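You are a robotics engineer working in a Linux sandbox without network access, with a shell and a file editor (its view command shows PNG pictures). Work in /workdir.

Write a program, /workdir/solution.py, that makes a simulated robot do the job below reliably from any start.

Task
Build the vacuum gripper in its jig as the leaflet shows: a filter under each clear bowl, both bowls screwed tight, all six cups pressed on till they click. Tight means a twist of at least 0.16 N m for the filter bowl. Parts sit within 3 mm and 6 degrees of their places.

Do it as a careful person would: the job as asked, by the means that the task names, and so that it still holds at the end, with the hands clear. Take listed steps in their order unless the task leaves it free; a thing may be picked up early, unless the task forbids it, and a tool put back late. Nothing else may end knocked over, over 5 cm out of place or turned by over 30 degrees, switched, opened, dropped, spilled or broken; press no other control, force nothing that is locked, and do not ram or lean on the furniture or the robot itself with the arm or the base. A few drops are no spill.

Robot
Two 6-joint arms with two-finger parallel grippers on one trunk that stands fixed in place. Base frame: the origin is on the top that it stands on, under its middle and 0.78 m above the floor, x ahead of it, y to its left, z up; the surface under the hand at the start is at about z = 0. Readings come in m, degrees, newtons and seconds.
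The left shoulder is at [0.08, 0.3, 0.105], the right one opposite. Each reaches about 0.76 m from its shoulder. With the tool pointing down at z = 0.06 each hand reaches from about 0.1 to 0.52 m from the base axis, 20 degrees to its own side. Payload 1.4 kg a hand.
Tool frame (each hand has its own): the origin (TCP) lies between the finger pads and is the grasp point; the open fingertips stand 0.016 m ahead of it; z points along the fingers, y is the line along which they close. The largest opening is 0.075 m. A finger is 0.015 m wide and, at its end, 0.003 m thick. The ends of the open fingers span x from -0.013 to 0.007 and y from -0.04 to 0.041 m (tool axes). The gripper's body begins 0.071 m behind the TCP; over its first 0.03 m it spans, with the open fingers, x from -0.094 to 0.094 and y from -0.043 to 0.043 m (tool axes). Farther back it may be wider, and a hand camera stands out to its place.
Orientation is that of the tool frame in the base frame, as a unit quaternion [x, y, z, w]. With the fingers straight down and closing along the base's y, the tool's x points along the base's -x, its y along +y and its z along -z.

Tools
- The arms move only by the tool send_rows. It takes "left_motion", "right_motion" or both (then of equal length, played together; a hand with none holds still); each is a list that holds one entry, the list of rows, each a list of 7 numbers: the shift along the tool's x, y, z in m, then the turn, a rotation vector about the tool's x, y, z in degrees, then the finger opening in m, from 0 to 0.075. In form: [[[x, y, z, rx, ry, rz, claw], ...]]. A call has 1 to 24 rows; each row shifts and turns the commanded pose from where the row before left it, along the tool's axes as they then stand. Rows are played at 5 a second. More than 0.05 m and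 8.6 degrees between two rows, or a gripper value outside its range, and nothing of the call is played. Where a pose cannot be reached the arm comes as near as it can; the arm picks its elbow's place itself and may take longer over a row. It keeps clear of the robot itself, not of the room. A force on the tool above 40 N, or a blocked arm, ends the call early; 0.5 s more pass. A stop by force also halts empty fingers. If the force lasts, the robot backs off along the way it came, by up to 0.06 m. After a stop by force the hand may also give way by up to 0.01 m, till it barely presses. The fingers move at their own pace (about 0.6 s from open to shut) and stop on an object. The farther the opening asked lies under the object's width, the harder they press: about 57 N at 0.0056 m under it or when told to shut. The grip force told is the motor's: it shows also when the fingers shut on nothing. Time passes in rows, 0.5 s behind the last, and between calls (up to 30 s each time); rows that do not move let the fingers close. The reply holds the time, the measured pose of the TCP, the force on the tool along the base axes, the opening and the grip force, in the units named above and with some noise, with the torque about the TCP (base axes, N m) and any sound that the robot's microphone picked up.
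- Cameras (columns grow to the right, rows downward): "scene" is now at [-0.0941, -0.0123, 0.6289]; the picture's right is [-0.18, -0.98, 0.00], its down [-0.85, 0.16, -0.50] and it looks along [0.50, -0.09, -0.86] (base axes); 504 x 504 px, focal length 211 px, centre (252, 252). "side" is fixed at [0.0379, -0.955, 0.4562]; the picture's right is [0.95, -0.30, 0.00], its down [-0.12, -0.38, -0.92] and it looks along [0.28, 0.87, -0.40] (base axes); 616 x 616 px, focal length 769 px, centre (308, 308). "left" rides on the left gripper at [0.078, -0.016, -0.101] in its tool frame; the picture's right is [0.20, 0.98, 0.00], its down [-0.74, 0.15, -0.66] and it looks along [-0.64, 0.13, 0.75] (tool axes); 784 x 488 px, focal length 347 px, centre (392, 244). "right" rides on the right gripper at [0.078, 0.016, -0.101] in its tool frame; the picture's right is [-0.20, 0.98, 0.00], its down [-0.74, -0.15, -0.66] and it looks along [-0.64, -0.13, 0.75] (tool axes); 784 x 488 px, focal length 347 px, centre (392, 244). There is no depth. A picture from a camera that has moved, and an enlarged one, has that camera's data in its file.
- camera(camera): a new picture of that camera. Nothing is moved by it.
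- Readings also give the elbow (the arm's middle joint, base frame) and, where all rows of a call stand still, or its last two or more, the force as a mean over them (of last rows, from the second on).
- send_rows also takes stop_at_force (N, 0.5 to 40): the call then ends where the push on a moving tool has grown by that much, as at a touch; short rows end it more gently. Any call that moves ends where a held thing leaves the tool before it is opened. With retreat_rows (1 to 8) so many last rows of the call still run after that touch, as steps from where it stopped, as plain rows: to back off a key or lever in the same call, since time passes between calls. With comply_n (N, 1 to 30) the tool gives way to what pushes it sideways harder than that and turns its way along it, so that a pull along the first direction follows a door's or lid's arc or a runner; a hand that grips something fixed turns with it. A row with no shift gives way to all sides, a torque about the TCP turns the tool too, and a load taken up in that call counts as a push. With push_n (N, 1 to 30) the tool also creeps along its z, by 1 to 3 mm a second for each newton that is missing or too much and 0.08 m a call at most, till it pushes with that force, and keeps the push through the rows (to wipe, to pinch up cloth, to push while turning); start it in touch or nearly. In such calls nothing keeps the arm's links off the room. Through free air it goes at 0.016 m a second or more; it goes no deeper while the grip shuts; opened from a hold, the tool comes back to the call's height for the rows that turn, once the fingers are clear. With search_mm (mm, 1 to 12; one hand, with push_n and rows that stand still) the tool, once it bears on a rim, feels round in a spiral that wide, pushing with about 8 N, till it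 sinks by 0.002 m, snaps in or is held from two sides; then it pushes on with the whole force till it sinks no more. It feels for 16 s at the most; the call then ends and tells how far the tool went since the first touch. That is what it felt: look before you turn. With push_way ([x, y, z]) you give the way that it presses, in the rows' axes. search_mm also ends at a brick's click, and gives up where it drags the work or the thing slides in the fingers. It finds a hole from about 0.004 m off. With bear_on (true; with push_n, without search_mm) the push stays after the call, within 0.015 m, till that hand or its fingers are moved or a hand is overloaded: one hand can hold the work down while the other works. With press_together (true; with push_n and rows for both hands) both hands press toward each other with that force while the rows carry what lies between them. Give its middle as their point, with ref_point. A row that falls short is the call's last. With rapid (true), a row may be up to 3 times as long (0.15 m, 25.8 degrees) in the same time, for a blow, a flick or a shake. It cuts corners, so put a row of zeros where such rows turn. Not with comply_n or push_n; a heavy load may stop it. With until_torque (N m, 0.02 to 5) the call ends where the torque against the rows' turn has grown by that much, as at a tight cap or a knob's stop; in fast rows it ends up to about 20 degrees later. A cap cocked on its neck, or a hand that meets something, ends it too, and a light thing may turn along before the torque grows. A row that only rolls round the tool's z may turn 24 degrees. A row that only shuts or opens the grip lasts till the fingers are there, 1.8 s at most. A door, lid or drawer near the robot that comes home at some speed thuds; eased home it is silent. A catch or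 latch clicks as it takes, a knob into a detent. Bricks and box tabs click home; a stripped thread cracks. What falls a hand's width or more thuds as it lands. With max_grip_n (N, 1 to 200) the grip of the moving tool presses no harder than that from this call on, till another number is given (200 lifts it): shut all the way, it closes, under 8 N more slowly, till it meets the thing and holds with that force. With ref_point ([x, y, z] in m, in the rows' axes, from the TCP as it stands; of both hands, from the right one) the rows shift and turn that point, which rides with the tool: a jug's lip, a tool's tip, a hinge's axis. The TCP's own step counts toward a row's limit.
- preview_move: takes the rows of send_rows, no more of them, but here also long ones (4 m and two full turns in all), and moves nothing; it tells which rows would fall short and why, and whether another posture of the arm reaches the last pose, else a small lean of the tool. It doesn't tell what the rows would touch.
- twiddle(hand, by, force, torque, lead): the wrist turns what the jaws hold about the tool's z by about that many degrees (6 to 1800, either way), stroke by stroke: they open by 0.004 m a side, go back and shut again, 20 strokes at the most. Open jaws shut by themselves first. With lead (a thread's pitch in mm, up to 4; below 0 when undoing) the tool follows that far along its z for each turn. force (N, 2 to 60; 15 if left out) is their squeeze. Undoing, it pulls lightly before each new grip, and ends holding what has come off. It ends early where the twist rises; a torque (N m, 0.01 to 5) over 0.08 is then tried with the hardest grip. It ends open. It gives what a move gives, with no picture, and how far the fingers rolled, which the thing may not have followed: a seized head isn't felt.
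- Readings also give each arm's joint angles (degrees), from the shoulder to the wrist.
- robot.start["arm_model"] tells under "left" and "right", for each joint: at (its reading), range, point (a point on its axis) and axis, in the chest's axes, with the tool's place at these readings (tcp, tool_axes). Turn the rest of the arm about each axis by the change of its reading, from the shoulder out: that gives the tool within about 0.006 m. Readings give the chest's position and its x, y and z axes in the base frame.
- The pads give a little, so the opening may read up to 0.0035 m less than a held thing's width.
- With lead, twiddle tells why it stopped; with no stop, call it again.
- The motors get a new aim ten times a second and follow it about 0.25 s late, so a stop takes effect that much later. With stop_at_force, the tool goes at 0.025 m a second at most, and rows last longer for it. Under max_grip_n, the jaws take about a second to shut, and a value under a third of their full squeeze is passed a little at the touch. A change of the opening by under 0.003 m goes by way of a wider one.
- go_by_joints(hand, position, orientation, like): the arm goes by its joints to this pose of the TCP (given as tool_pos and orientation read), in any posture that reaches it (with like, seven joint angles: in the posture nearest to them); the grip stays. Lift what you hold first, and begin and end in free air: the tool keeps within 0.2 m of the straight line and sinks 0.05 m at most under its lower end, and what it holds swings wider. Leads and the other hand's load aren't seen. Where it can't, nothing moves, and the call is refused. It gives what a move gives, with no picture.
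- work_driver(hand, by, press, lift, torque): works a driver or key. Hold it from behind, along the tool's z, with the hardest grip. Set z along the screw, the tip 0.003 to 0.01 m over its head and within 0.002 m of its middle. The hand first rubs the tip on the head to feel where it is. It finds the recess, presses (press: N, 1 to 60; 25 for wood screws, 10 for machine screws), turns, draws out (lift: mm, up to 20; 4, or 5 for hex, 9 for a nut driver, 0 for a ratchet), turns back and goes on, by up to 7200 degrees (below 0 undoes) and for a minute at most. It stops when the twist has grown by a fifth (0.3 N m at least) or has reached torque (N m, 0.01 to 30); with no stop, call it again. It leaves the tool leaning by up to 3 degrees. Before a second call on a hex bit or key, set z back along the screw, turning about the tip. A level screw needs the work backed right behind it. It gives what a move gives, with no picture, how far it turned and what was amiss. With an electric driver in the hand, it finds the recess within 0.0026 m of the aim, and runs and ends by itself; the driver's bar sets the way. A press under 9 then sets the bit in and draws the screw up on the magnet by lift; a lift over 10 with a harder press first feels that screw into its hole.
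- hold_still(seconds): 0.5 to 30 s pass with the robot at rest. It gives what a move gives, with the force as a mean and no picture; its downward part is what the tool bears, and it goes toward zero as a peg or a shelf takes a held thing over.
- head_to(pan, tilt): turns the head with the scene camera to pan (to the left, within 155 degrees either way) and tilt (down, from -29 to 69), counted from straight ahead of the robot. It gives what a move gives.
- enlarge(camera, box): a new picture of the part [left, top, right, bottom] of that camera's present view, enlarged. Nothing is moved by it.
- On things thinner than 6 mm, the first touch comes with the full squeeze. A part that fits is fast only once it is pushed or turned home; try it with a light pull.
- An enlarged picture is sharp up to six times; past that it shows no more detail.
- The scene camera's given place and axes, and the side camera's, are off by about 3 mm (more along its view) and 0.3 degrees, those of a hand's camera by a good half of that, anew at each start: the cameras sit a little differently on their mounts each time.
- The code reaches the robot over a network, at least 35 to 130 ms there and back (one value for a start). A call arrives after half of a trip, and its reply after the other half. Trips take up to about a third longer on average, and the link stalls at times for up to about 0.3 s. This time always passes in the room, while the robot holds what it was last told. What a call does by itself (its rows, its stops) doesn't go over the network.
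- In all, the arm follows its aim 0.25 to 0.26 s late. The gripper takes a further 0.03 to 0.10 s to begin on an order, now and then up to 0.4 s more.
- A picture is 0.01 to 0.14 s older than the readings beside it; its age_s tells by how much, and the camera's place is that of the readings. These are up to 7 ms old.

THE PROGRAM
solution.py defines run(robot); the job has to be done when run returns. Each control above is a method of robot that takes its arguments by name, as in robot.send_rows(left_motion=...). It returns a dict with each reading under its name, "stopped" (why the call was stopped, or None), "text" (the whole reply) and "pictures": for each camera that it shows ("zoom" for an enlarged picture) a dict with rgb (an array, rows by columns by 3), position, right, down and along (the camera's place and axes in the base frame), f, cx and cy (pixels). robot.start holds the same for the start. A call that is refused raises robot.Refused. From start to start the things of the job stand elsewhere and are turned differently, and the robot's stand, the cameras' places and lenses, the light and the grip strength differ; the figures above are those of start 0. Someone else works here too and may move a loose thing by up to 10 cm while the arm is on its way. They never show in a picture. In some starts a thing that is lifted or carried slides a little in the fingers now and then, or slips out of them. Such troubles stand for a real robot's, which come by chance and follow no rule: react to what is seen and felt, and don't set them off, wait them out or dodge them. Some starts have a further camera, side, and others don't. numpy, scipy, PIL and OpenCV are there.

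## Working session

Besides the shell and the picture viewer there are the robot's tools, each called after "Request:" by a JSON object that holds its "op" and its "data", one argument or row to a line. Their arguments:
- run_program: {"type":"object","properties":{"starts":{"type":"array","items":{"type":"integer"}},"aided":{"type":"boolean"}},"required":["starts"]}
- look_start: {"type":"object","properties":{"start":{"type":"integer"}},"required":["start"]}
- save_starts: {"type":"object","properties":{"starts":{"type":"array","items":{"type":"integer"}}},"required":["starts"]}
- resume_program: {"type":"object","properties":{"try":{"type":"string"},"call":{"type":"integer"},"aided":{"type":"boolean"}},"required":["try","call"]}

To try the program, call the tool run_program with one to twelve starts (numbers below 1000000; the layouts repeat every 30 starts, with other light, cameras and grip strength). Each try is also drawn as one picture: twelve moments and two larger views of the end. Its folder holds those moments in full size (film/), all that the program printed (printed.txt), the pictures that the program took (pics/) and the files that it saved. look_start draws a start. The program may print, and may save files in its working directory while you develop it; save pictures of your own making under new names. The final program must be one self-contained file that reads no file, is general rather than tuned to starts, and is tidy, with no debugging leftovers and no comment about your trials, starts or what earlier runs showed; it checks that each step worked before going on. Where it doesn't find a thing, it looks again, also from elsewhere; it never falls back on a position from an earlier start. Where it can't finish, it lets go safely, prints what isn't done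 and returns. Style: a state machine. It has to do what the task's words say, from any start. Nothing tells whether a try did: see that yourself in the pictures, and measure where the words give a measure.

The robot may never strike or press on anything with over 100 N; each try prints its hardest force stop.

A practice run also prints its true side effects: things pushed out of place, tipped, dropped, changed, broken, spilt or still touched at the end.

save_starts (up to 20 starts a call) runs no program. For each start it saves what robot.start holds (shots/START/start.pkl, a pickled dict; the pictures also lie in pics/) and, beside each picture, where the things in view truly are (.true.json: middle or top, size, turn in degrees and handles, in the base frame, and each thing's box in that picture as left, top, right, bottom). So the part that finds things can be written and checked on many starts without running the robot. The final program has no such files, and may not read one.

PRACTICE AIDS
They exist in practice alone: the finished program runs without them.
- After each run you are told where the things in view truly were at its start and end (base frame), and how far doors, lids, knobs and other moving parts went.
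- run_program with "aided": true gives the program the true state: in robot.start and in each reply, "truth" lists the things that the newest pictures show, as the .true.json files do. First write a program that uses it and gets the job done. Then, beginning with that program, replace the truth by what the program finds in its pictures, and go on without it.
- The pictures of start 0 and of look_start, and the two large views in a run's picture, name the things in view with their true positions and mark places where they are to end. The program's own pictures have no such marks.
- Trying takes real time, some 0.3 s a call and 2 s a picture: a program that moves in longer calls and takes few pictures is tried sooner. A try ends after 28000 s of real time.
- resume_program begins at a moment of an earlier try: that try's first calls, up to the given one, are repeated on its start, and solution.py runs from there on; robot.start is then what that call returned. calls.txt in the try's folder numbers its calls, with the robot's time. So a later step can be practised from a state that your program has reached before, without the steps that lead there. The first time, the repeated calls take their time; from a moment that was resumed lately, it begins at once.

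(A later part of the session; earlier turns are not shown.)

Request:
{"op": "run_program", "data": {
  "starts": [121,125,129,131,152,156],
  "aided": true
}}

```text
start 121: the program ran to its end; ended at 1901 s after 967 calls; force stops 0; side effects: none; picture: runs/028_start121/film.png
truly, at the start (base frame, m): filter middle [0.274, 0.055, 0.023], turned -77.0 degrees; filter middle [0.287, -0.338, 0.023], turned -86.0 degrees; filter bowl middle [0.152, -0.176, 0.031], turned -14.0 degrees; filter bowl middle [0.382, -0.244, 0.031], turned -90.0 degrees; large bellows cup middle [0.325, 0.225, 0.026], turned -90.0 degrees; small bellows cup middle [0.198, 0.224, 0.026], turned -153.0 degrees; large bellows cup middle [0.325, 0.145, 0.026], turned -90.0 degrees; large bellows cup middle [0.204, 0.148, 0.026], turned 171.0 degrees; small bellows cup middle [0.361, -0.502, 0.026], turned -19.0 degrees; large bellows cup middle [0.368, -0.325, 0.026], turned -17.0 degrees; letter m middle [0.511, -0.188, 0.03], turned -98.0 degrees; letter r middle [0.591, -0.404, 0.072], turned -101.0 degrees; gripper leaflet middle [0.5, 0.085, 0.133], turned -90.0 degrees; gripper manifold middle [0.274, -0.12, 0.046], turned -90.0 degrees; gripper kit board middle [0.265, -0.12, 0.016], turned -90.0 degrees; letter a middle [0.59, -0.464, 0.072], turned -11.0 degrees
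truly, at the end (base frame, m): filter middle [0.274, 0.055, 0.023], turned -77.0 degrees; filter middle [0.287, -0.338, 0.023], turned -85.0 degrees; filter bowl middle [0.152, -0.176, 0.031], turned -14.0 degrees; filter bowl middle [0.382, -0.244, 0.031], turned -90.0 degrees; large bellows cup middle [0.325, 0.225, 0.026], turned -90.0 degrees; small bellows cup middle [0.332, -0.445, 0.026], turned 165.0 degrees; large bellows cup middle [0.325, 0.145, 0.026], turned -90.0 degrees; large bellows cup middle [0.203, -0.445, 0.026], turned 81.0 degrees; small bellows cup middle [0.361, -0.502, 0.026], turned -19.0 degrees; large bellows cup middle [0.368, -0.325, 0.026], turned -17.0 degrees
set_down: no free path for the right arm
stood on its head: small cup
set_down: no free path for the right arm
fetch: the fingers missed the large cup
fetch: the fingers missed the large cup
fetch: the fingers missed the large cup
fetch: the fingers missed the large cup
fetch: the fingers missed the large cup
fetch: the fingers missed the large cup
fetch: no free path for the right arm
fetch: the fingers missed the large cup
fetch: the fingers missed the large cup
fetch: the fingers missed the large cup
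fetch: the fingers missed the large cup
fetch: the fingers missed the large cup
fetch: the fingers missed the large cup
fetch: the fingers missed the large cup
fetch: the fingers missed the large cup
fetch: the fingers missed the large cup
fetch: the fingers missed the large cup
fetch: the fingers missed the large cup
fetch: the fingers missed the large cup
fetch: no free path for the right arm
fetch: the fingers missed the large cup
fetch: the fingers missed the large cup
Not done: filter, filter, bowl, bowl, small cup, small cup, large cup, large cup, large cup, large cup

start 125: the program ran to its end; ended at 852 s after 538 calls; force stops 0; side effects: none; picture: runs/028_start125/film.png
truly, at the start (base frame, m): filter middle [0.434, -0.149, 0.023], turned 10.0 degrees; filter middle [0.419, -0.187, 0.023], turned -138.0 degrees; filter bowl middle [0.208, 0.026, 0.031], turned -72.0 degrees; filter bowl middle [0.519, -0.369, 0.022], turned -24.0 degrees; large bellows cup middle [0.375, 0.225, 0.026], turned -90.0 degrees; small bellows cup middle [0.33, 0.151, 0.026], turned -175.0 degrees; large bellows cup middle [0.375, 0.145, 0.026], turned -90.0 degrees; large bellows cup middle [0.277, 0.189, 0.026], turned -151.0 degrees; small bellows cup middle [0.476, -0.206, 0.017], turned -15.0 degrees; large bellows cup middle [0.543, -0.268, 0.017], turned -172.0 degrees; gripper manifold middle [0.324, -0.12, 0.046], turned -90.0 degrees; letter m middle [0.561, -0.188, 0.03], turned -98.0 degrees; gripper kit board middle [0.315, -0.12, 0.016], turned -90.0 degrees; gripper leaflet middle [0.55, 0.085, 0.133], turned -90.0 degrees; letter r middle [0.641, -0.404, 0.072], turned -101.0 degrees; letter a middle [0.64, -0.464, 0.072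], turned -11.0 degrees
truly, at the end (base frame, m): filter middle [0.434, -0.149, 0.023], turned 10.0 degrees; filter middle [0.419, -0.187, 0.023], turned -138.0 degrees; filter bowl middle [0.208, 0.026, 0.031], turned -72.0 degrees; filter bowl middle [0.519, -0.369, 0.022], turned -24.0 degrees; large bellows cup middle [0.375, 0.225, 0.026], turned -90.0 degrees; small bellows cup middle [0.337, 0.174, 0.021], turned 164.0 degrees; large bellows cup middle [0.375, 0.145, 0.026], turned -90.0 degrees; large bellows cup middle [0.277, 0.189, 0.026], turned -152.0 degrees; small bellows cup middle [0.333, 0.099, 0.026], turned -116.0 degrees; large bellows cup middle [0.543, -0.268, 0.017], turned -172.0 degrees
fetch: no room for the right hand at the small cup's place
set_down: the small cup met something on the way down
set_down: the small cup met something on the way down
set_down: the small cup met something on the way down
set_down: the small cup met something on the way down
set_down: the small cup met something on the way down
set_down: the small cup met something on the way down
set_down: the small cup met something on the way down
set_down: the small cup met something on the way down
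set_down: the small cup met something on the way down
set_down: the small cup met something on the way down
set_down: the small cup met something on the way down
set_down: the small cup met something on the way down
set_down: the small cup met something on the way down
set_down: the small cup met something on the way down
set_down: the small cup met something on the way down
set_down: the small cup met something on the way down
set_down: the small cup met something on the way down
set_down: the small cup met something on the way down
set_down: the small cup met something on the way down
set_down: the small cup met something on the way down
set_down: the small cup met something on the way down
set_down: the small cup met something on the way down
set_down: the small cup met something on the way down
Not done: filter, filter, bowl, bowl, small cup, small cup, large cup, large cup, large cup, large cup

start 129: the program ran to its end; ended at 1225 s after 720 calls; force stops 0; side effects: none; picture: runs/028_start129/film.png
truly, at the start (base frame, m): filter middle [0.311, 0.091, 0.023], turned 110.0 degrees; filter middle [0.246, -0.439, 0.023], turned -116.0 degrees; filter bowl middle [0.208, 0.059, 0.031], turned -139.0 degrees; filter bowl middle [0.247, -0.387, 0.031], turned 33.0 degrees; large bellows cup middle [0.375, 0.275, 0.026], turned -90.0 degrees; small bellows cup middle [0.257, 0.203, 0.026], turned 7.0 degrees; large bellows cup middle [0.375, 0.195, 0.026], turned -90.0 degrees; large bellows cup middle [0.309, 0.25, 0.026], turned 164.0 degrees; small bellows cup middle [0.3, -0.401, 0.026], turned 88.0 degrees; large bellows cup middle [0.346, -0.37, 0.026], turned 81.0 degrees; gripper leaflet middle [0.55, 0.135, 0.133],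 turned -90.0 degrees; letter m middle [0.561, -0.138, 0.03], turned -98.0 degrees; letter r middle [0.641, -0.354, 0.072], turned -101.0 degrees; gripper manifold middle [0.324, -0.07, 0.046], turned -90.0 degrees; gripper kit board middle [0.315, -0.07, 0.016], turned -90.0 degrees; capital letter s middle [0.692, -0.368, 0.072], turned -105.0 degrees
truly, at the end (base frame, m): filter middle [0.311, 0.091, 0.023], turned 110.0 degrees; filter middle [0.246, -0.439, 0.023], turned -116.0 degrees; filter bowl middle [0.208, 0.059, 0.031], turned -139.0 degrees; filter bowl middle [0.247, -0.387, 0.031], turned 33.0 degrees; large bellows cup middle [0.375, 0.275, 0.026], turned -90.0 degrees; small bellows cup middle [0.279, -0.07, 0.09], turned 26.0 degrees; large bellows cup middle [0.375, 0.195, 0.026], turned -90.0 degrees; large bellows cup middle [0.309, 0.25, 0.026], turned 164.0 degrees; small bellows cup middle [0.3, -0.401, 0.026], turned 88.0 degrees; large bellows cup middle [0.279, -0.178, 0.09], turned 163.0 degrees
set_down: the small cup met something on the way down
set_down: the small cup met something on the way down
set_down: no room for the left hand at the small cup's place
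stood on its head: small cup
set_down: the large cup met something on the way down
set_down: the large cup met something on the way down
stood on its head: large cup
turning small cup axis z -1.0 -> Part -1.0
turning small cup axis z -1.0 -> Part 0.1
set_down: no room for the right hand at the small cup's place
turning small cup axis z -1.0 -> Part 0.1
set_down: no room for the right hand at the small cup's place
turning small cup axis z -1.0 -> Part 0.1
set_down: no room for the right hand at the small cup's place
turning small cup axis z -1.0 -> Part -1.0
turning small cup axis z -1.0 -> Part 0.1
set_down: no room for the right hand at the small cup's place
turning small cup axis z -1.0 -> Part 0.1
fetch: no room for the right hand at the small cup's place
turning small cup axis z -1.0 -> Part 0.1
set_down: no room for the right hand at the small cup's place
turning small cup axis z -1.0 -> Part 0.1
set_down: no room for the right hand at the small cup's place
turning small cup axis z 0.1 -> Seat 1.0
mount: the left camera does not make out the manifold
turning small cup axis z 0.1 -> Seat 1.0
A small cup is on and has clicked.
turning large cup axis z -1.0 -> Part 0.1
turning large cup axis z 0.1 -> Seat 1.0
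A large cup is on and has clicked.

start 131: the program ran to its end; ended at 1537 s after 683 calls; force stops 0; side effects: none; picture: runs/028_start131/film.png
truly, at the start (base frame, m): filter middle [0.375, -0.213, 0.023], turned 118.0 degrees; filter middle [0.366, -0.412, 0.023], turned -51.0 degrees; filter bowl middle [0.238, 0.046, 0.031], turned -49.0 degrees; filter bowl middle [0.384, -0.356, 0.031], turned 146.0 degrees; large bellows cup middle [0.325, 0.175, 0.026], turned -90.0 degrees; small bellows cup middle [0.256, 0.158, 0.026], turned 104.0 degrees; large bellows cup middle [0.325, 0.095, 0.026], turned -90.0 degrees; large bellows cup middle [0.191, 0.127, 0.026], turned 80.0 degrees; small bellows cup middle [0.191, -0.383, 0.026], turned -132.0 degrees; large bellows cup middle [0.369, -0.256, 0.026], turned 1.0 degrees; letter m middle [0.511, -0.238, 0.03], turned -98.0 degrees; gripper manifold middle [0.274, -0.17, 0.046], turned -90.0 degrees; gripper kit board middle [0.265, -0.17, 0.016], turned -90.0 degrees; letter r middle [0.591, -0.454, 0.072], turned -101.0 degrees; gripper leaflet middle [0.5, 0.035, 0.133], turned -90.0 degrees; letter a middle [0.59, -0.514, 0.072], turned -11.0 degrees
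truly, at the end (base frame, m): filter middle [0.375, -0.213, 0.023], turned 118.0 degrees; filter middle [0.366, -0.412, 0.023], turned -51.0 degrees; filter bowl middle [0.238, 0.046, 0.031], turned -49.0 degrees; filter bowl middle [0.384, -0.356, 0.031], turned 146.0 degrees; large bellows cup middle [0.325, 0.175, 0.026], turned -90.0 degrees; small bellows cup middle [0.256, 0.158, 0.026], turned 104.0 degrees; large bellows cup middle [0.325, 0.095, 0.026], turned -90.0 degrees; large bellows cup middle [0.191, 0.127, 0.026], turned 80.0 degrees; small bellows cup middle [0.191, -0.383, 0.026], turned -132.0 degrees; large bellows cup middle [0.369, -0.256, 0.026], turned 1.0 degrees
fetch: the small cup is not where it was seen
fetch: the small cup is not where it was seen
fetch: the small cup is not where it was seen
fetch: the fingers missed the small cup
fetch: the small cup is not where it was seen
fetch: the small cup is not where it was seen
fetch: the small cup is not where it was seen
fetch: the small cup is not where it was seen
fetch: the small cup is not where it was seen
fetch: the small cup is not where it was seen
fetch: the small cup is not where it was seen
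fetch: the small cup is not where it was seen
fetch: the small cup is not where it was seen
fetch: the small cup is not where it was seen
fetch: the small cup is not where it was seen
fetch: the small cup is not where it was seen
fetch: the small cup is not where it was seen
fetch: the small cup is not where it was seen
fetch: the small cup is not where it was seen
fetch: the small cup is not where it was seen
fetch: the small cup is not where it was seen
fetch: the small cup is not where it was seen
fetch: the small cup is not where it was seen
fetch: the fingers missed the small cup
Not done: filter, filter, bowl, bowl, small cup, small cup, large cup, large cup, large cup, large cup

start 152: the program ran to its end; ended at 796 s after 496 calls; force stops 0; side effects: none; picture: runs/028_start152/film.png
truly, at the start (base frame, m): filter middle [0.373, 0.028, 0.023], turned -137.0 degrees; filter middle [0.193, -0.382, 0.023], turned -56.0 degrees; filter bowl middle [0.177, -0.034, 0.031], turned -95.0 degrees; filter bowl middle [0.363, -0.383, 0.031], turned -109.0 degrees; large bellows cup middle [0.325, 0.275, 0.026], turned -90.0 degrees; small bellows cup middle [0.256, 0.226, 0.026], turned 93.0 degrees; large bellows cup middle [0.325, 0.195, 0.026], turned -90.0 degrees; large bellows cup middle [0.206, 0.222, 0.026], turned 75.0 degrees; small bellows cup middle [0.268, -0.305, 0.026], turned 103.0 degrees; large bellows cup middle [0.349, -0.44, 0.026], turned -118.0 degrees; gripper leaflet middle [0.5, 0.135, 0.133], turned -90.0 degrees; letter r middle [0.591, -0.354, 0.072], turned -101.0 degrees; letter m middle [0.511, -0.138, 0.03], turned -98.0 degrees; letter a middle [0.59, -0.414, 0.072], turned -11.0 degrees; capital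 letter s middle [0.642, -0.368, 0.072], turned -105.0 degrees; letter box middle [0.616, -0.433, 0.047], turned -102.0 degrees
truly, at the end (base frame, m): filter middle [0.373, 0.028, 0.023], turned -137.0 degrees; filter middle [0.193, -0.382, 0.023], turned -56.0 degrees; filter bowl middle [0.177, -0.034, 0.031], turned -95.0 degrees; filter bowl middle [0.363, -0.383, 0.031], turned -109.0 degrees; large bellows cup middle [0.325, 0.275, 0.026], turned -90.0 degrees; small bellows cup middle [0.256, 0.226, 0.026], turned 93.0 degrees; large bellows cup middle [0.325, 0.195, 0.026], turned -90.0 degrees; large bellows cup middle [0.206, 0.222, 0.026], turned 75.0 degrees; small bellows cup middle [0.229, -0.07, 0.09], turned -6.0 degrees; large bellows cup middle [0.229, -0.178, 0.09], turned 163.0 degrees
cannot flip small cup
set_down: the large cup met something on the way down
set_down: the large cup met something on the way down
set_down: the large cup met something on the way down
set_down: the large cup met something on the way down
set_down: no room for the right hand at the large cup's place
stood on its head: large cup
turning small cup axis z 0.1 -> Seat 1.0
A small cup is on and has clicked.
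turning large cup axis z -1.0 -> Part 0.1
turning large cup axis z 0.1 -> Seat 1.0
A large cup is on and has clicked.

start 156: the program ran to its end; ended at 2095 s after 1078 calls; force stops 0; side effects: none; picture: runs/028_start156/film.png
truly, at the start (base frame, m): filter middle [0.27, 0.039, 0.023], turned 171.0 degrees; filter middle [0.361, -0.435, 0.023], turned -61.0 degrees; filter bowl middle [0.367, 0.089, 0.031], turned -124.0 degrees; filter bowl middle [0.294, -0.473, 0.031], turned -124.0 degrees; large bellows cup middle [0.325, 0.225, 0.026], turned -90.0 degrees; small bellows cup middle [0.254, 0.167, 0.026], turned 90.0 degrees; large bellows cup middle [0.325, 0.145, 0.026], turned -90.0 degrees; large bellows cup middle [0.197, 0.157, 0.026], turned 124.0 degrees; small bellows cup middle [0.201, -0.378, 0.026], turned -16.0 degrees; large bellows cup middle [0.394, -0.224, 0.026], turned 137.0 degrees; gripper leaflet middle [0.501, 0.085, 0.133], turned -91.0 degrees; letter a middle [0.59, -0.464, 0.072], turned -11.0 degrees; letter r middle [0.591, -0.404, 0.072], turned -101.0 degrees; letter w middle [0.609, -0.534, 0.072], turned -101.0 degrees; gripper manifold middle [0.274, -0.12, 0.046], turned -90.0 degrees; letter box middle [0.616, -0.483, 0.047], turned -102.0 degrees
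truly, at the end (base frame, m): filter middle [0.27, 0.039, 0.023], turned 171.0 degrees; filter middle [0.361, -0.435, 0.023], turned -61.0 degrees; filter bowl middle [0.367, 0.089, 0.031], turned -124.0 degrees; filter bowl middle [0.294, -0.473, 0.031], turned -125.0 degrees; large bellows cup middle [0.325, 0.225, 0.026], turned -90.0 degrees; small bellows cup middle [0.388, 0.344, 0.017], turned 150.0 degrees; large bellows cup middle [0.325, 0.145, 0.026], turned -90.0 degrees; large bellows cup middle [0.197, 0.157, 0.026], turned 124.0 degrees; small bellows cup middle [0.201, -0.378, 0.026], turned -16.0 degrees; large bellows cup middle [0.394, -0.224, 0.026], turned 137.0 degrees
fetch: the fingers missed the small cup
fetch: the fingers missed the small cup
fetch: the fingers missed the small cup
fetch: the fingers missed the small cup
set_down: no free path for the left arm
fetch: the fingers missed the small cup
fetch: the fingers missed the small cup
fetch: the fingers missed the small cup
fetch: the fingers missed the small cup
fetch: the fingers missed the small cup
fetch: the fingers missed the small cup
fetch: the fingers missed the small cup
fetch: the fingers missed the small cup
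fetch: the fingers missed the small cup
fetch: the fingers missed the small cup
fetch: the fingers missed the small cup
fetch: the fingers missed the small cup
fetch: the fingers missed the small cup
fetch: the fingers missed the small cup
fetch: the fingers missed the small cup
fetch: the fingers missed the small cup
fetch: the fingers missed the small cup
fetch: the fingers missed the small cup
fetch: the fingers missed the small cup
Not done: filter, filter, bowl, bowl, small cup, small cup, large cup, large cup, large cup, large cup
```

```bash
cd /workdir && ls && ls runs | tail -20 && wc -l s/*.py && cat x_head.py
```

```text
all.txt
build.py
cal9.pkl
cand.pkl
cand.py
chk.py
dev0.py
dev1.py
dv.py
e1.py
ed.py
feat.py
ghost.pkl
ghost144.py
ghost176.py
ghost_test.py
lint.py
meas_test.py
mj.py
mont.py
off.npy
off.txt
off_test.py
pics
plan2.py
plan3.py
plan4.py
plan_test.py
plot.py
rule_test.py
runs
s
s_021
s_022
s_024
s_025
scan_test.py
shade_test.py
sheet.py
shots
sol_dev.py
solution.py
solution_021_dev.py
solution_final_a.py
solution_final_b.py
solution_final_c.py
src
st.py
start0
t.py
t1.py
t2.py
t3.py
t4.py
t5.py
t6.py
t7.py
t8.py
t9.py
v
x
x_head.py
x_undo.py
025_start188
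025_start194
025_start197
025_start198
025_start199
025_start200
025_start201
025_start203
025_start204
025_start205
025_start206
025_start209
026_start194
027_start197
028_start121
028_start125
028_start129
028_start131
028_start152
028_start156
   92 s/a_geo.py
  246 s/b_see.py
   88 s/c_link.py
  182 s/d_find.py
  202 s/e_arm.py
  126 s/f_bench.py
  144 s/g_plan.py
  475 s/h_job.py
   59 s/z_dev.py
 1614 total


_choose = Job.choose
def _head_choose(self):
    bench = self.bench
    if not hasattr(self, 'flips'):
        self.flips = [SMALL, LARGE]
    while self.flips:
        kind = self.flips[0]
        parts = [p for p in bench.parts if p.kind is kind]
        if any(p.axis[2] < -0.9 for p in parts):
            print('stood on its head:', kind.name); self.flips.pop(0); self.fresh = True; continue
        parts = [p for p in parts if p.axis[2] < 0.5] or parts
        goals = rest_places(bench, kind, [-UP]); goals = [goals[i] for i in np.random.default_rng(len(bench.rests)).permutation(len(goals))[:5]]
        self.transfer = route(self.arms, bench, parts, goals, 0)
        if not self.transfer:
            print('cannot flip', kind.name); self.flips.pop(0); continue
        DEV.chosen(self.transfer); self.use(self.transfer.arm)
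        return self.fetch
    if getattr(self, 'fresh', False):
        self.fresh = False
        return self.survey
    for kind in (SMALL, LARGE):
        odd = [p for p in bench.parts if p.kind is kind and (p.axis[2] < 0.9 or p is getattr(self, 'mine', None))]
        if not odd and self.transfer and not isinstance(self.transfer.place, Seat) and self.transfer.place.kind is kind:
            odd = [p for p in bench.parts if p.kind is kind and norm(p.centre - self.transfer.place.centre) < 0.02]
        if odd:
            self.transfer = route(self.arms, bench, odd, bench.wanting(kind), self.whim) or self.way_clearing(odd)
            if not self.transfer: raise Trouble('no way')
            DEV.chosen(self.transfer); self.use(self.transfer.arm)
            print('turning', kind.name, 'axis z %.1f ->' % self.transfer.part.axis[2], type(self.transfer.place).__name__, '%.1f' % self.transfer.place.pose[2, 2])
            return self.fetch
    for arm in self.arms: self.park(arm)
    return None
Job.choose = _head_choose
```

```bash
cd /workdir && cat s/g_plan.py
```

```text
# ---------------------------------------------------------------- planning

ROLLS = frame(turn(np.arange(24)[:, None] * 15 * DEG * UP))
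GRIPS = grid(np.arange(-17, 19) * 10 * DEG, [0.007, 0.0115])    # the tool's pitch against a part, and how far along its z the part is held
GRIP_COSTS = (GRIPS[:, 0].clip(-1.2, 1.2) / 0.7) ** 2 + 2.0 * (GRIPS[:, 1] > 0.01)
ABOVE = 0.04
TRANSFER_COST = 5.0


@dataclass
class Way:
    """How a hand holds a part at a place: the tool's pose, the joint angles above it, and how far the fingers open there."""
    cost: float = np.inf
    tool: np.ndarray = None
    above: np.ndarray = None
    opening: float = OPEN


def grip_poses(arm, kind, grips):
    """The part's pose in the tool's frame for each pitch and depth."""
    R = attitude(0.0, grips[:, 0])
    points = np.c_[np.tile([-0.003, arm.midplane], (len(grips), 1)), grips[:, 1]]
    return inv(frame(R, kind.hold * UP - (R @ points[..., None])[..., 0]))


def rate_tools(arm, bench, kind, tools, rise, without):
    """For each tool pose: its cost, the joint angles that much above it, and the opening to use."""
    cost, opening = np.full(len(tools), np.inf), np.full(len(tools), OPEN)
    q, good = arm.link.solve(tools, spare=4 * DEG)
    above = q.copy()
    if good.any():
        above[good], good[good] = arm.link.solve(shifted(tools[good], rise * UP), q[good], 4 * DEG)
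    if good.any():
        shut = bench.clearances(*arm.balls(q[good], 2 * kind.radius - 0.001), without)
        good[good] = shut.min(1) > 0.0015
    if good.any():
        gaps = np.array([0.007, 0.004])
        clear = [bench.clearances(*arm.balls(q[good], 2 * (kind.radius + spare)), without) for spare in gaps]
        risks = np.array([np.where(c.min(1) > 0.0015, 6 * np.exp(-c.clip(0) / 0.004).sum(1), np.inf) for c in clear]) + [[0], [0.7]]
        travel = np.minimum(np.minimum(q, above) - arm.link.limits[:, 0], arm.link.limits[:, 1] - np.maximum(q, above))[good]
        cost[good] = risks.min(0) + 3 * np.exp(-travel / (8 * DEG)).sum(1) + 0.2 * q[good, 5] ** 2
        opening[good] = 2 * (kind.radius + gaps[risks.argmin(0)])
    return cost, above, opening


def ways(arm, bench, place, grips, near=0.0):
    """For each grip, the best way to hold a part at the place, which is a part or a seat."""
    kind, seat = place.kind, isinstance(place, Seat)
    tools = place.pose @ ROLLS @ inv(grips)[:, None]
    grip, roll = np.nonzero((np.abs(tools[..., 2, 1]) < 0.2) & (tools[..., 2, 2] < 0.15))
    found = [Way() for _ in grips]
    if len(grip):
        rise = max(ABOVE - 0.015, kind.mouth - kind.seated + 0.01) if seat else ABOVE
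        cost, above, opening = rate_tools(arm, bench, kind, tools[grip, roll], rise, place)
        cost += near * norm(above - arm.q) + 5 * np.abs(tools[grip, roll, 2, 1])
        cost += 3 * bench.hides(place, (arm.link.pose(above) @ arm.eye)[:, :3, 3])
        if seat:
            cost += 8 * np.exp(-arm.sees(above, bench.landmarks, 2 * kind.radius).sum(1))
        for i in np.nonzero(np.isfinite(cost))[0]:
            if cost[i] < found[grip[i]].cost:
                found[grip[i]] = Way(cost[i], tools[grip[i], roll[i]], above[i], opening[i])
    return found


@dataclass
class Transfer:
    """One pick and place, with the cost of the whole route that it begins."""
    cost: float
    arm: Arm
    grip: np.ndarray
    part: Part
    place: object


def rest_places(bench, kind, axes):
    spots = [spot for spot in bench.rests if all(norm(part.centre - spot) > 0.055 for part in bench.parts)]
    return [Part(kind, posed(kind, spot + UP * rest_height(kind, axis), axis)) for spot in spots for axis in axes]


def route(arms, bench, parts, goals, whim):
    """The first transfer of the cheapest route that brings one of the parts to one of the goals. If need be it leads
    by way of rests on the table, where the part changes hands or is gripped anew. whim adds chance to the costs."""
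    kind, extra = parts[0].kind, np.tile(GRIP_COSTS, len(arms)) + whim * RANDOM.random(len(arms) * len(GRIPS))
    extra += np.repeat([0.7 * arm.parked for arm in arms], len(GRIPS))
    lying = direction(np.arange(8) * 45 * DEG, kind.lean)
    places, costs, best = [], [], None
    rests = [rest_places(bench, kind, axes) for axes in ([UP], lying, [-UP])]
    for more, enough in zip([parts + goals] + rests, (1.6, 4.0, 6.0, np.inf)):
        places += more
        costs += [[way.cost for arm in arms for way in ways(arm, bench, place, grip_poses(arm, kind, GRIPS))] for place in more]
        table = np.array(costs)
        queue, visited = [(whim * RANDOM.random(), i, ()) for i in range(len(parts))], set()
        heapq.heapify(queue)
        while queue:
            total, i, first = heapq.heappop(queue)
            if places[i] in goals:
                start, end, label = first
                best = Transfer(total, arms[label // len(GRIPS)], GRIPS[label % len(GRIPS)], places[start], places[end])
                break
            if i not in visited:
                visited.add(i)
                legs = table[i] + table + extra + TRANSFER_COST
                for j in range(len(parts), len(places)):
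                    if j not in visited and np.isfinite(legs[j].min()):
                        heapq.heappush(queue, (total + legs[j].min(), j, first or (i, j, int(legs[j].argmin()))))
        if best and best.cost < enough * 2 * TRANSFER_COST:
            break
    return best


def vantages(arm, bench, points, count):
    """Joint angles, unlike each other, from which the hand's camera sees the points well and the hand is far from everything."""
    q = RANDOM.uniform(np.array([-60, -10, 35, 10, 70, -100]) * DEG, np.array([85, 70, 130, 80, 110, 100]) * DEG, (12000, 6))
    worth = arm.sees(q, points, OPEN).mean(1) * (arm.link.pose(q)[:, 2, 2] < -0.7) * (arm.link.pose(q)[:, 2, 3] > 0.1)
    likely = np.argsort(-worth)[:600]
    likely = likely[(worth[likely] > 0) & (bench.clearances(*arm.balls(q[likely], OPEN)).min(1) > 0.035)]
    q, worth, chosen = q[likely], worth[likely], []
    for _ in range(min(count, len(q))):
        novelty = np.min([norm((q - other) * [2, 2, 2, 1, 1, 0.6]) for other in chosen] + [np.full(len(q), 1.5)], 0)
        chosen.append(q[(worth * novelty).argmax()])
    return chosen


def travel(arm, bench, goal):
    """Takes the arm to these joint angles by the safest of a number of paths: lifted more or less at each end, and drawn in between."""
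    paths, margin = [], 0.0 if arm.sights > 2 else 0.015
    for first, last, tuck in grid([0, 7, 15, 28], [0, 7, 15, 28], [0, 22]) * DEG:
        a, b = arm.q + first * SHOULDER, goal + last * SHOULDER
        paths.append([arm.q, a, (a + b) / 2 + tuck * np.array([0, -1, 1, -0.3, 0, 0]), b, goal])
    paths = np.clip(paths, arm.link.limits[:, 0], arm.link.limits[:, 1])
    samples = np.concatenate([np.linspace(paths[:, i], paths[:, i + 1], n, axis=1) for i, n in enumerate((8, 20, 20, 8))], 1)
    centres, radii = arm.balls(samples, float(max(arm.width, arm.opening)), arm.load)
    clear = bench.clearances(centres.reshape(-1, len(radii), 3), radii).min(1).reshape(len(paths), -1)
    lengths = norm(np.diff(centres, axis=1)).max(-1)
    best = (lengths * (1 + 60 * np.exp(((margin - np.minimum(clear[:, 1:], clear[:, :-1])) / 0.006).clip(max=20)))).sum(1).argmin()
    DEV.log('travel', best, round(clear[best].min() / MM), round(clear[best, 8:-8].min() / MM))
    if clear[best].min() < min(0, clear[best, 0], clear[best, -1]) - 0.001:
        raise Trouble(f'no free path for the {arm.side} arm')
    stops = paths[best]
    arm.anchor()
    arm.drive([q for before, q in zip(stops, stops[1:-1]) if norm(q - before) > 0] + [goal], pause=2, pace=0.025 if arm.load else 0.04)
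    DEV.log('lag', (arm.aim - arm.q) / DEG)
```

```bash
cd /workdir && cat s/h_job.py
```

```text
# ---------------------------------------------------------------- the state machine

MOST_SETBACKS = 24
TILES = [(0.36, 0.27), (0.36, 0.0), (0.36, -0.27), (0.36, -0.52)]
OUTER_TILES = [(x, y) for x in (0.18, 0.52) for y in (0.45, 0.15, -0.15, -0.4, -0.62)]
SNUG, TIGHT, HALT = 0.11, 0.31, 0.6    # N m over what the wrist reads while the bowl runs freely


class Job:
    """Each state is a method that returns the next one. Trouble in any of them leads to recover.

    locate > survey > choose > fetch > mount > (press) > release > choose ... > inspect
                             > fetch > set_down > choose
                             > screw > check_bowl > choose
    """

    def __init__(self, robot):
        self.robot, self.head = robot, Camera(robot, 'scene')
        self.arms = [Arm(robot, side) for side in ('left', 'right')]
        self.arm, self.bench, self.overview = self.arms[0], None, None
        self.transfer, self.way, self.seat = None, None, None
        self.drift = np.eye(4)    # from the bench's frame to where the working arm last saw things
        self.setbacks, self.ghosts = 0, []

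    def run(self):
        state = self.locate
        while state:
            DEV.state(self, state)
            try:
                state = state()
            except (Trouble, self.robot.Refused) as trouble:
                print(f'{state.__name__}: {trouble}')
                self.setbacks += 1
                state = self.recover if self.bench and self.setbacks < MOST_SETBACKS else self.give_up

    # ------------------------------------------------------------ states

    def locate(self):
        """Swings the arms out of the head camera's view and finds the manifold."""
        for arm in self.arms:
            arm.drive([arm.q + 15 * DEG * SHOULDER], pause=0)
            arm.stow()
        level = np.array([1, 1, 1e-4, 1e-4, 1e-4, 1])
        for pan, tilt in ((-5, 57), (-25, 52), (20, 52), (0, 66), (0, 45)):
            self.robot.head_to(pan=pan, tilt=tilt)
            self.overview = self.head.take()
            ahead = direction(pan * DEG, 0.0) * 0.3
            view = self.head.take(self.overview.pose, ahead, 0.42)
            pose = seek_brass(view, frame(p=ahead), ahead, level * [0.08, 0.15, 1, 1, 1, 0.15], 60000)
            view = self.head.take(self.overview.pose, carry(pose, 0.05 * UP), 0.17)
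            pose = seek_brass(view, pose, pose[:3, 3], level * [0.006, 0.006, 1, 1, 1, 0.05])
            pose, hits = fit(MANIFOLD, view, pose, level * [0.005, 0.005, 1, 1, 1, 0.05], colour='brass')
            DEV.located(view, pose, hits)
            if hits.sum() > 60 and hits.mean() > 0.2:
                self.bench = Bench(pose, self.overview, self.arms)
                return self.survey
        raise Trouble('the manifold is not in sight')

    def survey(self):
        """Finds the loose parts with the head camera, and with the hands' cameras if those needed next are not seen."""
        bench = self.bench
        for arm in self.arms:
            self.park(arm)
        bench.parts, bench.rests = [], []
        for xy in TILES:
            self.scan(self.head.take(self.overview.pose, np.r_[xy, 0.02], 0.2), rests=True)
        for xy in OUTER_TILES:
            if any(self.lacking(kind) for kind in KINDS):
                self.scan(self.head.take(self.overview.pose, np.r_[xy, 0.02], 0.2))
        for arm in self.arms:
            for xy in grid([0.45, 0.2], np.array([-0.25, -0.05, 0.15]) * np.sign(arm.link.points[0, 1]) + arm.link.points[0, 1]):
                wanted = [seat.kind for seat in bench.seats if not seat.filled]
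                if wanted and not any(part.kind is wanted[0] for part in bench.parts):
                    self.use(arm)
                    for q in vantages(arm, bench, bench.floor(xy + grid([-0.08, 0, 0.08], [-0.08, 0, 0.08])), 1):
                        travel(arm, bench, q)
                        self.scan(arm.look())
        DEV.surveyed(self)
        return self.choose if any(arm.sights for arm in self.arms) else self.calibrate

    def calibrate(self):
        """Lets both arms learn their geometry while the manifold is still bare."""
        for arm in self.arms:
            self.use(arm)
        return self.choose

    def choose(self):
        """Takes the leaflet's next step: filters, bowls, small cups, large cups."""
        bench, todo = self.bench, [seat for seat in self.bench.seats if not seat.done]
        if not todo:
            return self.inspect
        kind = todo[0].kind
        for self.seat in todo:
            if self.seat.kind is kind and self.seat.filled:
                return self.screw
        parts, goals = [part for part in bench.parts if part.kind is kind], bench.wanting(kind)
        if not parts:
            raise Trouble(f'no {kind.name} is in sight')
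        for part in parts:
            if bench.seat_under(part):
                parts, goals = [part], [bench.seat_under(part)]
        self.transfer = route(self.arms, bench, parts, goals, self.whim) or self.way_clearing(parts)
        if not self.transfer:
            self.ghosts += parts
            raise Trouble(f'no way to bring a {kind.name} to its place')
        DEV.chosen(self.transfer)
        self.use(self.transfer.arm)
        return self.fetch

    def fetch(self):
        arm, part = self.arm, self.transfer.part
        grip = grip_poses(arm, part.kind, self.transfer.grip[None])[0]
        self.approach(part, lambda: grip, lambda: self.sight_part(part))
        tool = self.drift @ self.way.tool
        arm.settle(shifted(tool, 0.03 * UP), 0.0015)
        arm.move(shifted(tool, 0.012 * UP))
        arm.settle(tool, 0.0008)
        arm.fingers(0.0)
        if not arm.grips(part.kind):
            self.ghosts.append(part)
            raise Trouble(f'the fingers missed the {part.kind.name}')
        arm.load = Part(part.kind, grip)
        self.bench.parts.remove(part)
        self.seat = self.transfer.place
        if self.bench.seat_under(part) is self.seat:
            return self.press
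        arm.rise(ABOVE)
        return self.mount if isinstance(self.transfer.place, Seat) else self.set_down

    def set_down(self):
        """Puts the load on a free spot, to be gripped anew or by the other hand."""
        arm, place = self.arm, self.transfer.place
        self.approach(place, lambda: arm.load.pose, self.sight_load)
        arm.settle(arm.placing(shifted(place.pose, 0.012 * UP)), 0.0015)
        if self.lower(place.pose) > 0.005:
            raise Trouble(f'the {place.kind.name} met something on the way down')
        self.bench.parts.append(Part(place.kind, self.bench.rested(arm.held)))
        self.let_go(self.way.opening)
        return self.choose

    def mount(self):
        """Lowers the load on to its spigot, thread or barb; if it stands on the rim, it tries again a little aside."""
        arm, seat, kind = self.arm, self.seat, self.seat.kind
        self.approach(seat, lambda: arm.load.pose, self.sight_both)
        over = (kind.mouth - kind.seated + 0.003) * UP
        for aside in np.array([(0, 0, 0)] * 3 + [(1.3, 0, 0), (-1.3, 0, 0), (0, 1.3, 0), (0, -1.3, 0)]) * MM:
            target = shifted(self.drift @ seat.pose, aside)
            arm.settle(arm.placing(shifted(target, over)), 0.001 if kind is BOWL else 0.0006)
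            if self.lower(target) < (0.008 if kind is BOWL else 0.004):
                return self.release if kind in (FILTER, BOWL) or arm.clicked else self.press
            arm.move(arm.placing(shifted(target, over + 0.006 * UP)))
            self.sight_both()
        raise Trouble(f'the {kind.name} does not go on')

    def press(self):
        """Presses a cup till it clicks. One that stays silent has to hold against a light pull."""
        arm, pose = self.arm, self.arm.pose
        arm.sounds = ''
        for push in (3, 5, 7, 9, 12, 15):
            arm.move(pose, push)
            DEV.log('press', push, arm.held.pose[:3, 3] / MM, arm.sounds)
            if arm.clicked:
                return self.release
        arm.move(pose, -4)
        if arm.pose[2, 3] > pose[2, 3] + 0.002:
            raise Trouble(f'the {self.seat.kind.name} did not click')
        return self.release

    def release(self):
        """Lets go of a mounted part and looks whether it sits."""
        seat = self.seat
        self.let_go(self.way.opening)
        seat.filled, seat.left = True, THREAD
        if not self.sits(self.sight_seat(seat), seat, THREAD + 0.003 if seat.kind is BOWL else 0.003):
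            seat.filled = False
            raise Trouble(f'the {seat.kind.name} does not sit in its place')
        seat.done = seat.kind is not BOWL
        print(f'A {seat.kind.name} is on' + (' and has clicked.' if self.arm.clicked else '.'))
        return self.choose

    def screw(self):
        """Turns a bowl home, stroke by stroke, about the axis of its thread."""
        seat = self.seat
        arm, rolls, above, opening = self.plan_strokes(seat)
        self.use(arm)
        arm.opening = opening
        travel(arm, self.bench, above)
        self.sight_manifold()
        bowl = self.sight_seat(seat)
        if not self.sits(bowl, seat, 0.012):
            seat.filled = False
            raise Trouble('the bowl is not on its thread')
        axis, grip = self.drift @ seat.pose, inv(grip_poses(arm, BOWL, GRIPS[GRIP_COSTS.argmin(), None])[0])
        seat.left, snug, idle = max(min(seat.left, carry(inv(axis), bowl.pose[:3, 3])[2] + 0.001), 0), 0.0, [0.06]

        def tool(roll):
            return axis @ frame(turn(np.multiply.outer(roll, UP)), max(seat.left, 0) * UP) @ grip

        arm.settle(shifted(tool(rolls[0]), 0.03 * UP), 0.002)
        while seat.left > -1.5 * PITCH:
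            arm.settle(tool(rolls[0]), 0.001)
            arm.fingers(0.0)
            if not arm.grips(BOWL):
                raise Trouble('the fingers missed the bowl')
            roll = rolls[0]
            while roll > rolls[1]:
                step = 2 * DEG if snug else np.clip((seat.left / PITCH - 0.15) * 360 * DEG, 7.8 * DEG, 70 * DEG)
                step = min(step, roll - rolls[1] + 1e-6)
                halted = arm.follow(tool(roll - np.linspace(0, step, int(step / (7.9 * DEG)) + 2)[1:]), push=2, until_torque=HALT)
                roll, twist = roll - step, HALT if halted else arm.moment[2] - min(np.median(idle), 0.2)
                seat.left -= PITCH * step / (360 * DEG)
                snug = snug + step if twist > SNUG else max(snug - step, 0.0)
                idle += [arm.moment[2]] * int(seat.left > PITCH)
                DEV.log('turn', round(roll / DEG), round(seat.left / MM, 2), carry(inv(axis) @ arm.pose @ inv(grip), np.zeros(3)) / MM, arm.moment[2], halted or (arm.aim - arm.q)[5] / DEG, arm.width)
                if halted or (twist > TIGHT and snug > 10 * DEG) or snug > 50 * DEG:
                    print(f'The bowl stops at a twist of {twist:.2f} N m.')
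                    self.let_go(opening)
                    return self.check_bowl
            arm.move(arm.pose)
            arm.fingers(opening)
            arm.anchor()
            arm.follow(tool(np.linspace(roll, rolls[0], 24)[1:]))
        raise Trouble('the bowl turns without getting tight')

    def check_bowl(self):
        """A bowl that turns no further is tight if it is seen to be down, and the turns made agree."""
        seat = self.seat
        self.sight_manifold()
        if not self.sits(self.sight_seat(seat), seat, 0.0035 if seat.left < PITCH / 2 else 0.0015):
            raise Trouble('the bowl is stiff before it is down')
        seat.done = True
        return self.choose

    def inspect(self):
        """With the hands clear, looks whether every bowl and cup is still in its place."""
        for arm in self.arms:
            self.park(arm)
        view = self.head.take(self.overview.pose, carry(self.bench.pose, 0.08 * UP), 0.16)
        for seat in self.bench.seats:
            if seat.kind is not FILTER and measure(view, seat.part, 0.002, 1 * DEG).score < 0.6 * SURE:
                seat.filled = seat.done = False
                raise Trouble(f'a {seat.kind.name} is no longer in its place')
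        print('The gripper is built.')
        return None

    def recover(self):
        """Gets the working arm free: a load is set down, an empty hand opens and rises. Then everything is looked at anew."""
        arm = self.arm
        if arm.load and arm.grips(arm.load.kind):
            if arm.pose[2, 3] < 0.14:
                arm.rise(0.025)
            self.sight_load()
            self.transfer = self.put_by()
            if self.transfer:
                return self.set_down
        self.let_go(max(float(arm.width) + 0.01, 0.045))
        return self.survey

    def give_up(self):
        for arm in self.arms:
            try:
                self.arm = arm
                if arm.load and arm.grips(arm.load.kind):
                    self.lower(shifted(arm.held.pose, -arm.held.pose[2, 3] * UP))
                if not arm.parked:
                    self.let_go(OPEN)
                if self.bench:
                    self.park(arm)
            except (Trouble, self.robot.Refused) as trouble:
                print(f'give_up: {trouble}')
        names = [seat.kind.name for seat in self.bench.seats if not seat.done] if self.bench else ['everything']
        print('Not done:', ', '.join(names) or 'the last check')
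        return None

    # ------------------------------------------------------------ looking

    def scan(self, view, rests=False):
        """Adds the parts that the view shows to the bench, as many of each kind as are wanted."""
        bench = self.bench
        view.hidden |= view.shadow(hulls(MANIFOLD, bench.pose) + bench.seated_hulls())
        scanner, empty = Scanner(view), [seat.pose[:3, 3] + 0.002 * UP for seat in bench.seats if not seat.filled]
        found = scanner.parts(np.vstack([bench.spots, *empty]))
        DEV.scanned(view, found)
        for part in found:
            part.score -= 0.1 * sum(ghost.kind is part.kind and norm(ghost.centre - part.centre) < 0.015 for ghost in self.ghosts)
            part.pose, seat = bench.rested(part), bench.seat_under(part)
            if seat and seat.kind in (FILTER, BOWL):
                seat.filled, seat.done = True, seat.kind is FILTER
        found, bench.parts = sorted(found + bench.parts, key=lambda part: -part.score), []
        for part in found:
            seat, alike = bench.seat_under(part), [other for other in bench.parts if other.kind is part.kind]
            apart = all(norm(part.centre - other.centre) > 0.016 for other in bench.parts)
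            if apart and len(alike) < len(bench.wanting(part.kind)) and not (seat and seat.filled):
                bench.parts.append(part)
        if rests:
            bench.rests += [spot for spot in scanner.plain(bench.floor(grid(np.arange(0.15, 0.45, 0.045), np.arange(-0.5, 0.4, 0.05))))
                            if bench.is_level(spot) and all(norm(spot - other) > 0.01 for other in bench.rests)]

    def lacking(self, kind):
        return sum(part.kind is kind and part.score > 1.25 * SURE for part in self.bench.parts) < len(self.bench.wanting(kind))

    def sight_manifold(self):
        """Measures the manifold with the working hand's camera. The arm learns from it, and what is left over is the drift."""
        arm, bench = self.arm, self.bench
        view, pose = arm.look(), bench.pose
        view.hidden |= ndimage.binary_dilation(view.shadow(bench.seated_hulls() + (arm.held.hulls if arm.load else [])), iterations=3)
        slack = np.repeat([0.007, 0.05] if arm.sights < 3 else [0.002, 0.01], 3)
        if arm.sights < 3:
            pose = seek_brass(view, pose, arm.pose[:3, 3], slack)
        pose, hits = fit(MANIFOLD, view, pose, slack, (8, 6, 4, 3, 2, 2), 'brass', carry(inv(pose), arm.pose[:3, 3]))
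        DEV.sighted(self, view, pose, hits)
        if hits.sum() < 30 or hits.mean() < 0.2:
            raise Unseen(f'the {arm.side} camera does not make out the manifold')
        relative = inv(arm.pose) @ pose
        if hits.sum() > 80:
            arm.link.learn(arm.q, bench.pose @ inv(relative), np.diag(np.repeat([0.5 * MM, 0.15 * DEG], 3) ** 2))
            arm.sights += 1
        self.drift = arm.pose @ relative @ inv(bench.pose)

    def close_view(self, part, size):
        """The working hand's view of a part, with the manifold's posts and parts that stand before it masked."""
        view, bench = self.arm.look(part.centre, size), self.bench
        eye = view.pose[:2, 3]
        view.hidden |= view.shadow(carry(self.drift, hull) for hull in hulls(MANIFOLD, bench.pose) + bench.seated_hulls()
                                   if norm(hull.mean(0)[:2] - eye) < norm(part.centre[:2] - eye) - 0.015)
        return view

    def sight_part(self, part):
        """Measures a loose part. If it seems to have moved, it is measured again from there and has to show all the more clearly."""
        view, tilt = self.close_view(part, 0.05), np.array([2, 2, 8]) * DEG
        seen = measure(view, part, 0.008, tilt)
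        needed = 1.25 - 0.25 * Scanner(view).shading(seen)
        if norm(seen.centre - part.centre) > 0.008:
            seen, needed = measure(view, seen, 0.008, tilt), 1.45
        if seen.score < needed * SURE:
            self.ghosts.append(part)
            raise Trouble(f'the {part.kind.name} is not where it was seen')
        part.pose = self.bench.rested(seen)
        self.drift = frame(p=seen.centre - part.centre)

    def sight_load(self):
        """Measures how the load sits in the fingers."""
        arm, kind = self.arm, self.arm.load.kind
        if not arm.grips(kind):
            raise Trouble(f'the {kind.name} has slipped out')
        view, tilt = arm.look(arm.held.centre, 0.036, FINGER_FRONT), np.abs(arm.pose[:3, 1])
        seen = measure(view, arm.held, 0.002, (1 + 3 * tilt) * DEG)
        if seen.score < 1.2 * SURE:
            seen = max(seen, measure(view, arm.held, 0.007, (2 + 20 * tilt) * DEG), key=lambda part: part.score)
        if seen.score < 0.7 * SURE:
            raise Trouble(f'the {kind.name} is not made out in the fingers')
        seen = Part(kind, inv(arm.pose) @ seen.pose)
        arm.load.pose = posed(kind, seen.centre, seen.axis, np.array([0.0, 1, 0]))
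        arm.midplanes.append(carry(arm.load.pose, kind.hold * UP)[1])

    def sight_both(self):
        self.sight_load()
        self.sight_manifold()

    def sight_seat(self, seat):
        part = Part(seat.kind, self.drift @ shifted(seat.pose, 0.003 * UP * (seat.kind is BOWL)))
        return measure(self.close_view(part, 0.04), part, 0.003, 1 * DEG)

    def sits(self, part, seat, proud):
        """Whether the part was seen upright on the seat, at most that much too high."""
        x, y, z = carry(inv(self.drift @ seat.pose), part.pose[:3, 3])
        DEV.log('sits', np.array([x, y, z]) / MM, angle(part.axis, UP) / DEG)
        return part.score > 0.7 * SURE and np.hypot(x, y) < 0.003 and -0.004 < z < proud and angle(part.axis, UP) < 6 * DEG

    # ------------------------------------------------------------ moving

    @property
    def whim(self):
        """Chance in the planner's costs, so that what went wrong is tried another way."""
        return min(0.5 * self.setbacks, 3.0)

    def park(self, arm):
        if not arm.parked:
            self.arm = arm
            travel(arm, self.bench, FOLDED)
            arm.stow()

    def use(self, arm):
        """Makes it the working arm. A new one first learns its geometry from several views of the manifold."""
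        for other in self.arms:
            if other is not arm:
                self.park(other)
        self.arm = arm
        if arm.parked:
            arm.unstow()
        for q in vantages(arm, self.bench, self.bench.landmarks, 8) if arm.sights < 4 else []:
            if arm.sights < 4:
                with suppress(Unseen):
                    travel(arm, self.bench, q)
                    self.sight_manifold()

    def approach(self, place, grip, sight):
        """Goes above the place and looks; the way down is planned again from what is seen."""
        arm = self.arm
        for attempt in range(4):
            self.way = ways(arm, self.bench, place, grip()[None], near=3.0 if attempt else 0.3)[0]
            if self.way.tool is None:
                raise Trouble(f'no room for the {arm.side} hand at the {place.kind.name}\'s place')
            if not arm.load:
                arm.opening = self.way.opening
            if attempt and norm(self.way.above - arm.q) < 0.2:
                return
            travel(arm, self.bench, self.way.above)
            sight()
        raise Trouble(f'the {place.kind.name} keeps moving')

    def lower(self, target):
        """Lowers the load gently towards the target till it clicks or sinks no more; returns how far above that it stays."""
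        arm, stalls = self.arm, 0
        arm.sounds, height = '', arm.held.pose[2, 3] - target[2, 3]
        while stalls < 3 and height > -0.003 and not arm.clicked:
            arm.move(arm.placing(shifted(target, UP * (height - np.clip(height / 5, 0.002, 0.005)))), push=stalls)
            before, height = height, min(height, arm.held.pose[2, 3] - target[2, 3])
            stalls = stalls + 1 if before - height < 0.0004 else 0
            DEV.log('lower', (arm.held.pose[:3, 3] - target[:3, 3]) / MM, arm.held.axis[:2] / DEG, (arm.aim - arm.q) / FRICTION)
        return height

    def let_go(self, opening):
        arm = self.arm
        arm.move(arm.pose)
        arm.load = None
        arm.fingers(min(opening, OPEN))
        arm.rise(ABOVE)

    def plan_strokes(self, seat):
        """The arm that can turn the bowl farthest in one stroke, that stroke's first and last roll,
        the joint angles above its start, and the opening."""
        options = []
        for arm in self.arms:
            grip = grip_poses(arm, BOWL, GRIPS[GRIP_COSTS.argmin(), None])[0]
            cost, above, opening = rate_tools(arm, self.bench, BOWL, seat.pose @ ROLLS @ inv(grip), ABOVE, seat)
            for first in range(24):
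                run = (first - np.arange(13)) % 24
                smooth = np.r_[True, np.abs(np.diff(above[run, 5])) < 30 * DEG]
                run = run[np.cumprod(smooth & (cost[run] < 8)) > 0]
                if len(run) > 2:
                    rolls = np.array([first, first - len(run) + 1]) * 15 * DEG
                    options.append((len(run) - cost[run].mean() - 3 * arm.parked, arm, rolls, above[first], opening[run].min()))
        if not options:
            raise Trouble('no room to turn the bowl')
        return max(options, key=lambda option: option[0])[1:]

    def put_by(self):
        """The best free spot for the load, in any way that it can rest."""
        arm, kind = self.arm, self.arm.load.kind
        for axes in ([UP], direction(np.arange(8) * 45 * DEG, kind.lean), [-UP]):
            options = [Transfer(ways(arm, self.bench, place, arm.load.pose[None], near=1.0)[0].cost + self.whim * RANDOM.random(),
                                arm, None, None, place) for place in rest_places(self.bench, kind, axes)]
            best = min(options, key=lambda option: option.cost, default=None)
            if best and np.isfinite(best.cost):
                return best
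        return None

    def way_clearing(self, parts):
        """A transfer that takes a neighbour away from parts that cannot be gripped."""
        def nearness(point):
            return min(norm(point - part.centre) for part in parts)

        for other in sorted((other for other in self.bench.parts if other not in parts), key=lambda other: nearness(other.centre))[:3]:
            goals = [place for place in rest_places(self.bench, other.kind, [UP]) if nearness(place.centre) > 0.13]
            transfer = nearness(other.centre) < 0.11 and route(self.arms, self.bench, [other], goals, self.whim)
            if transfer:
                return transfer
        return None


def run(robot):
    Job(robot).run()
```

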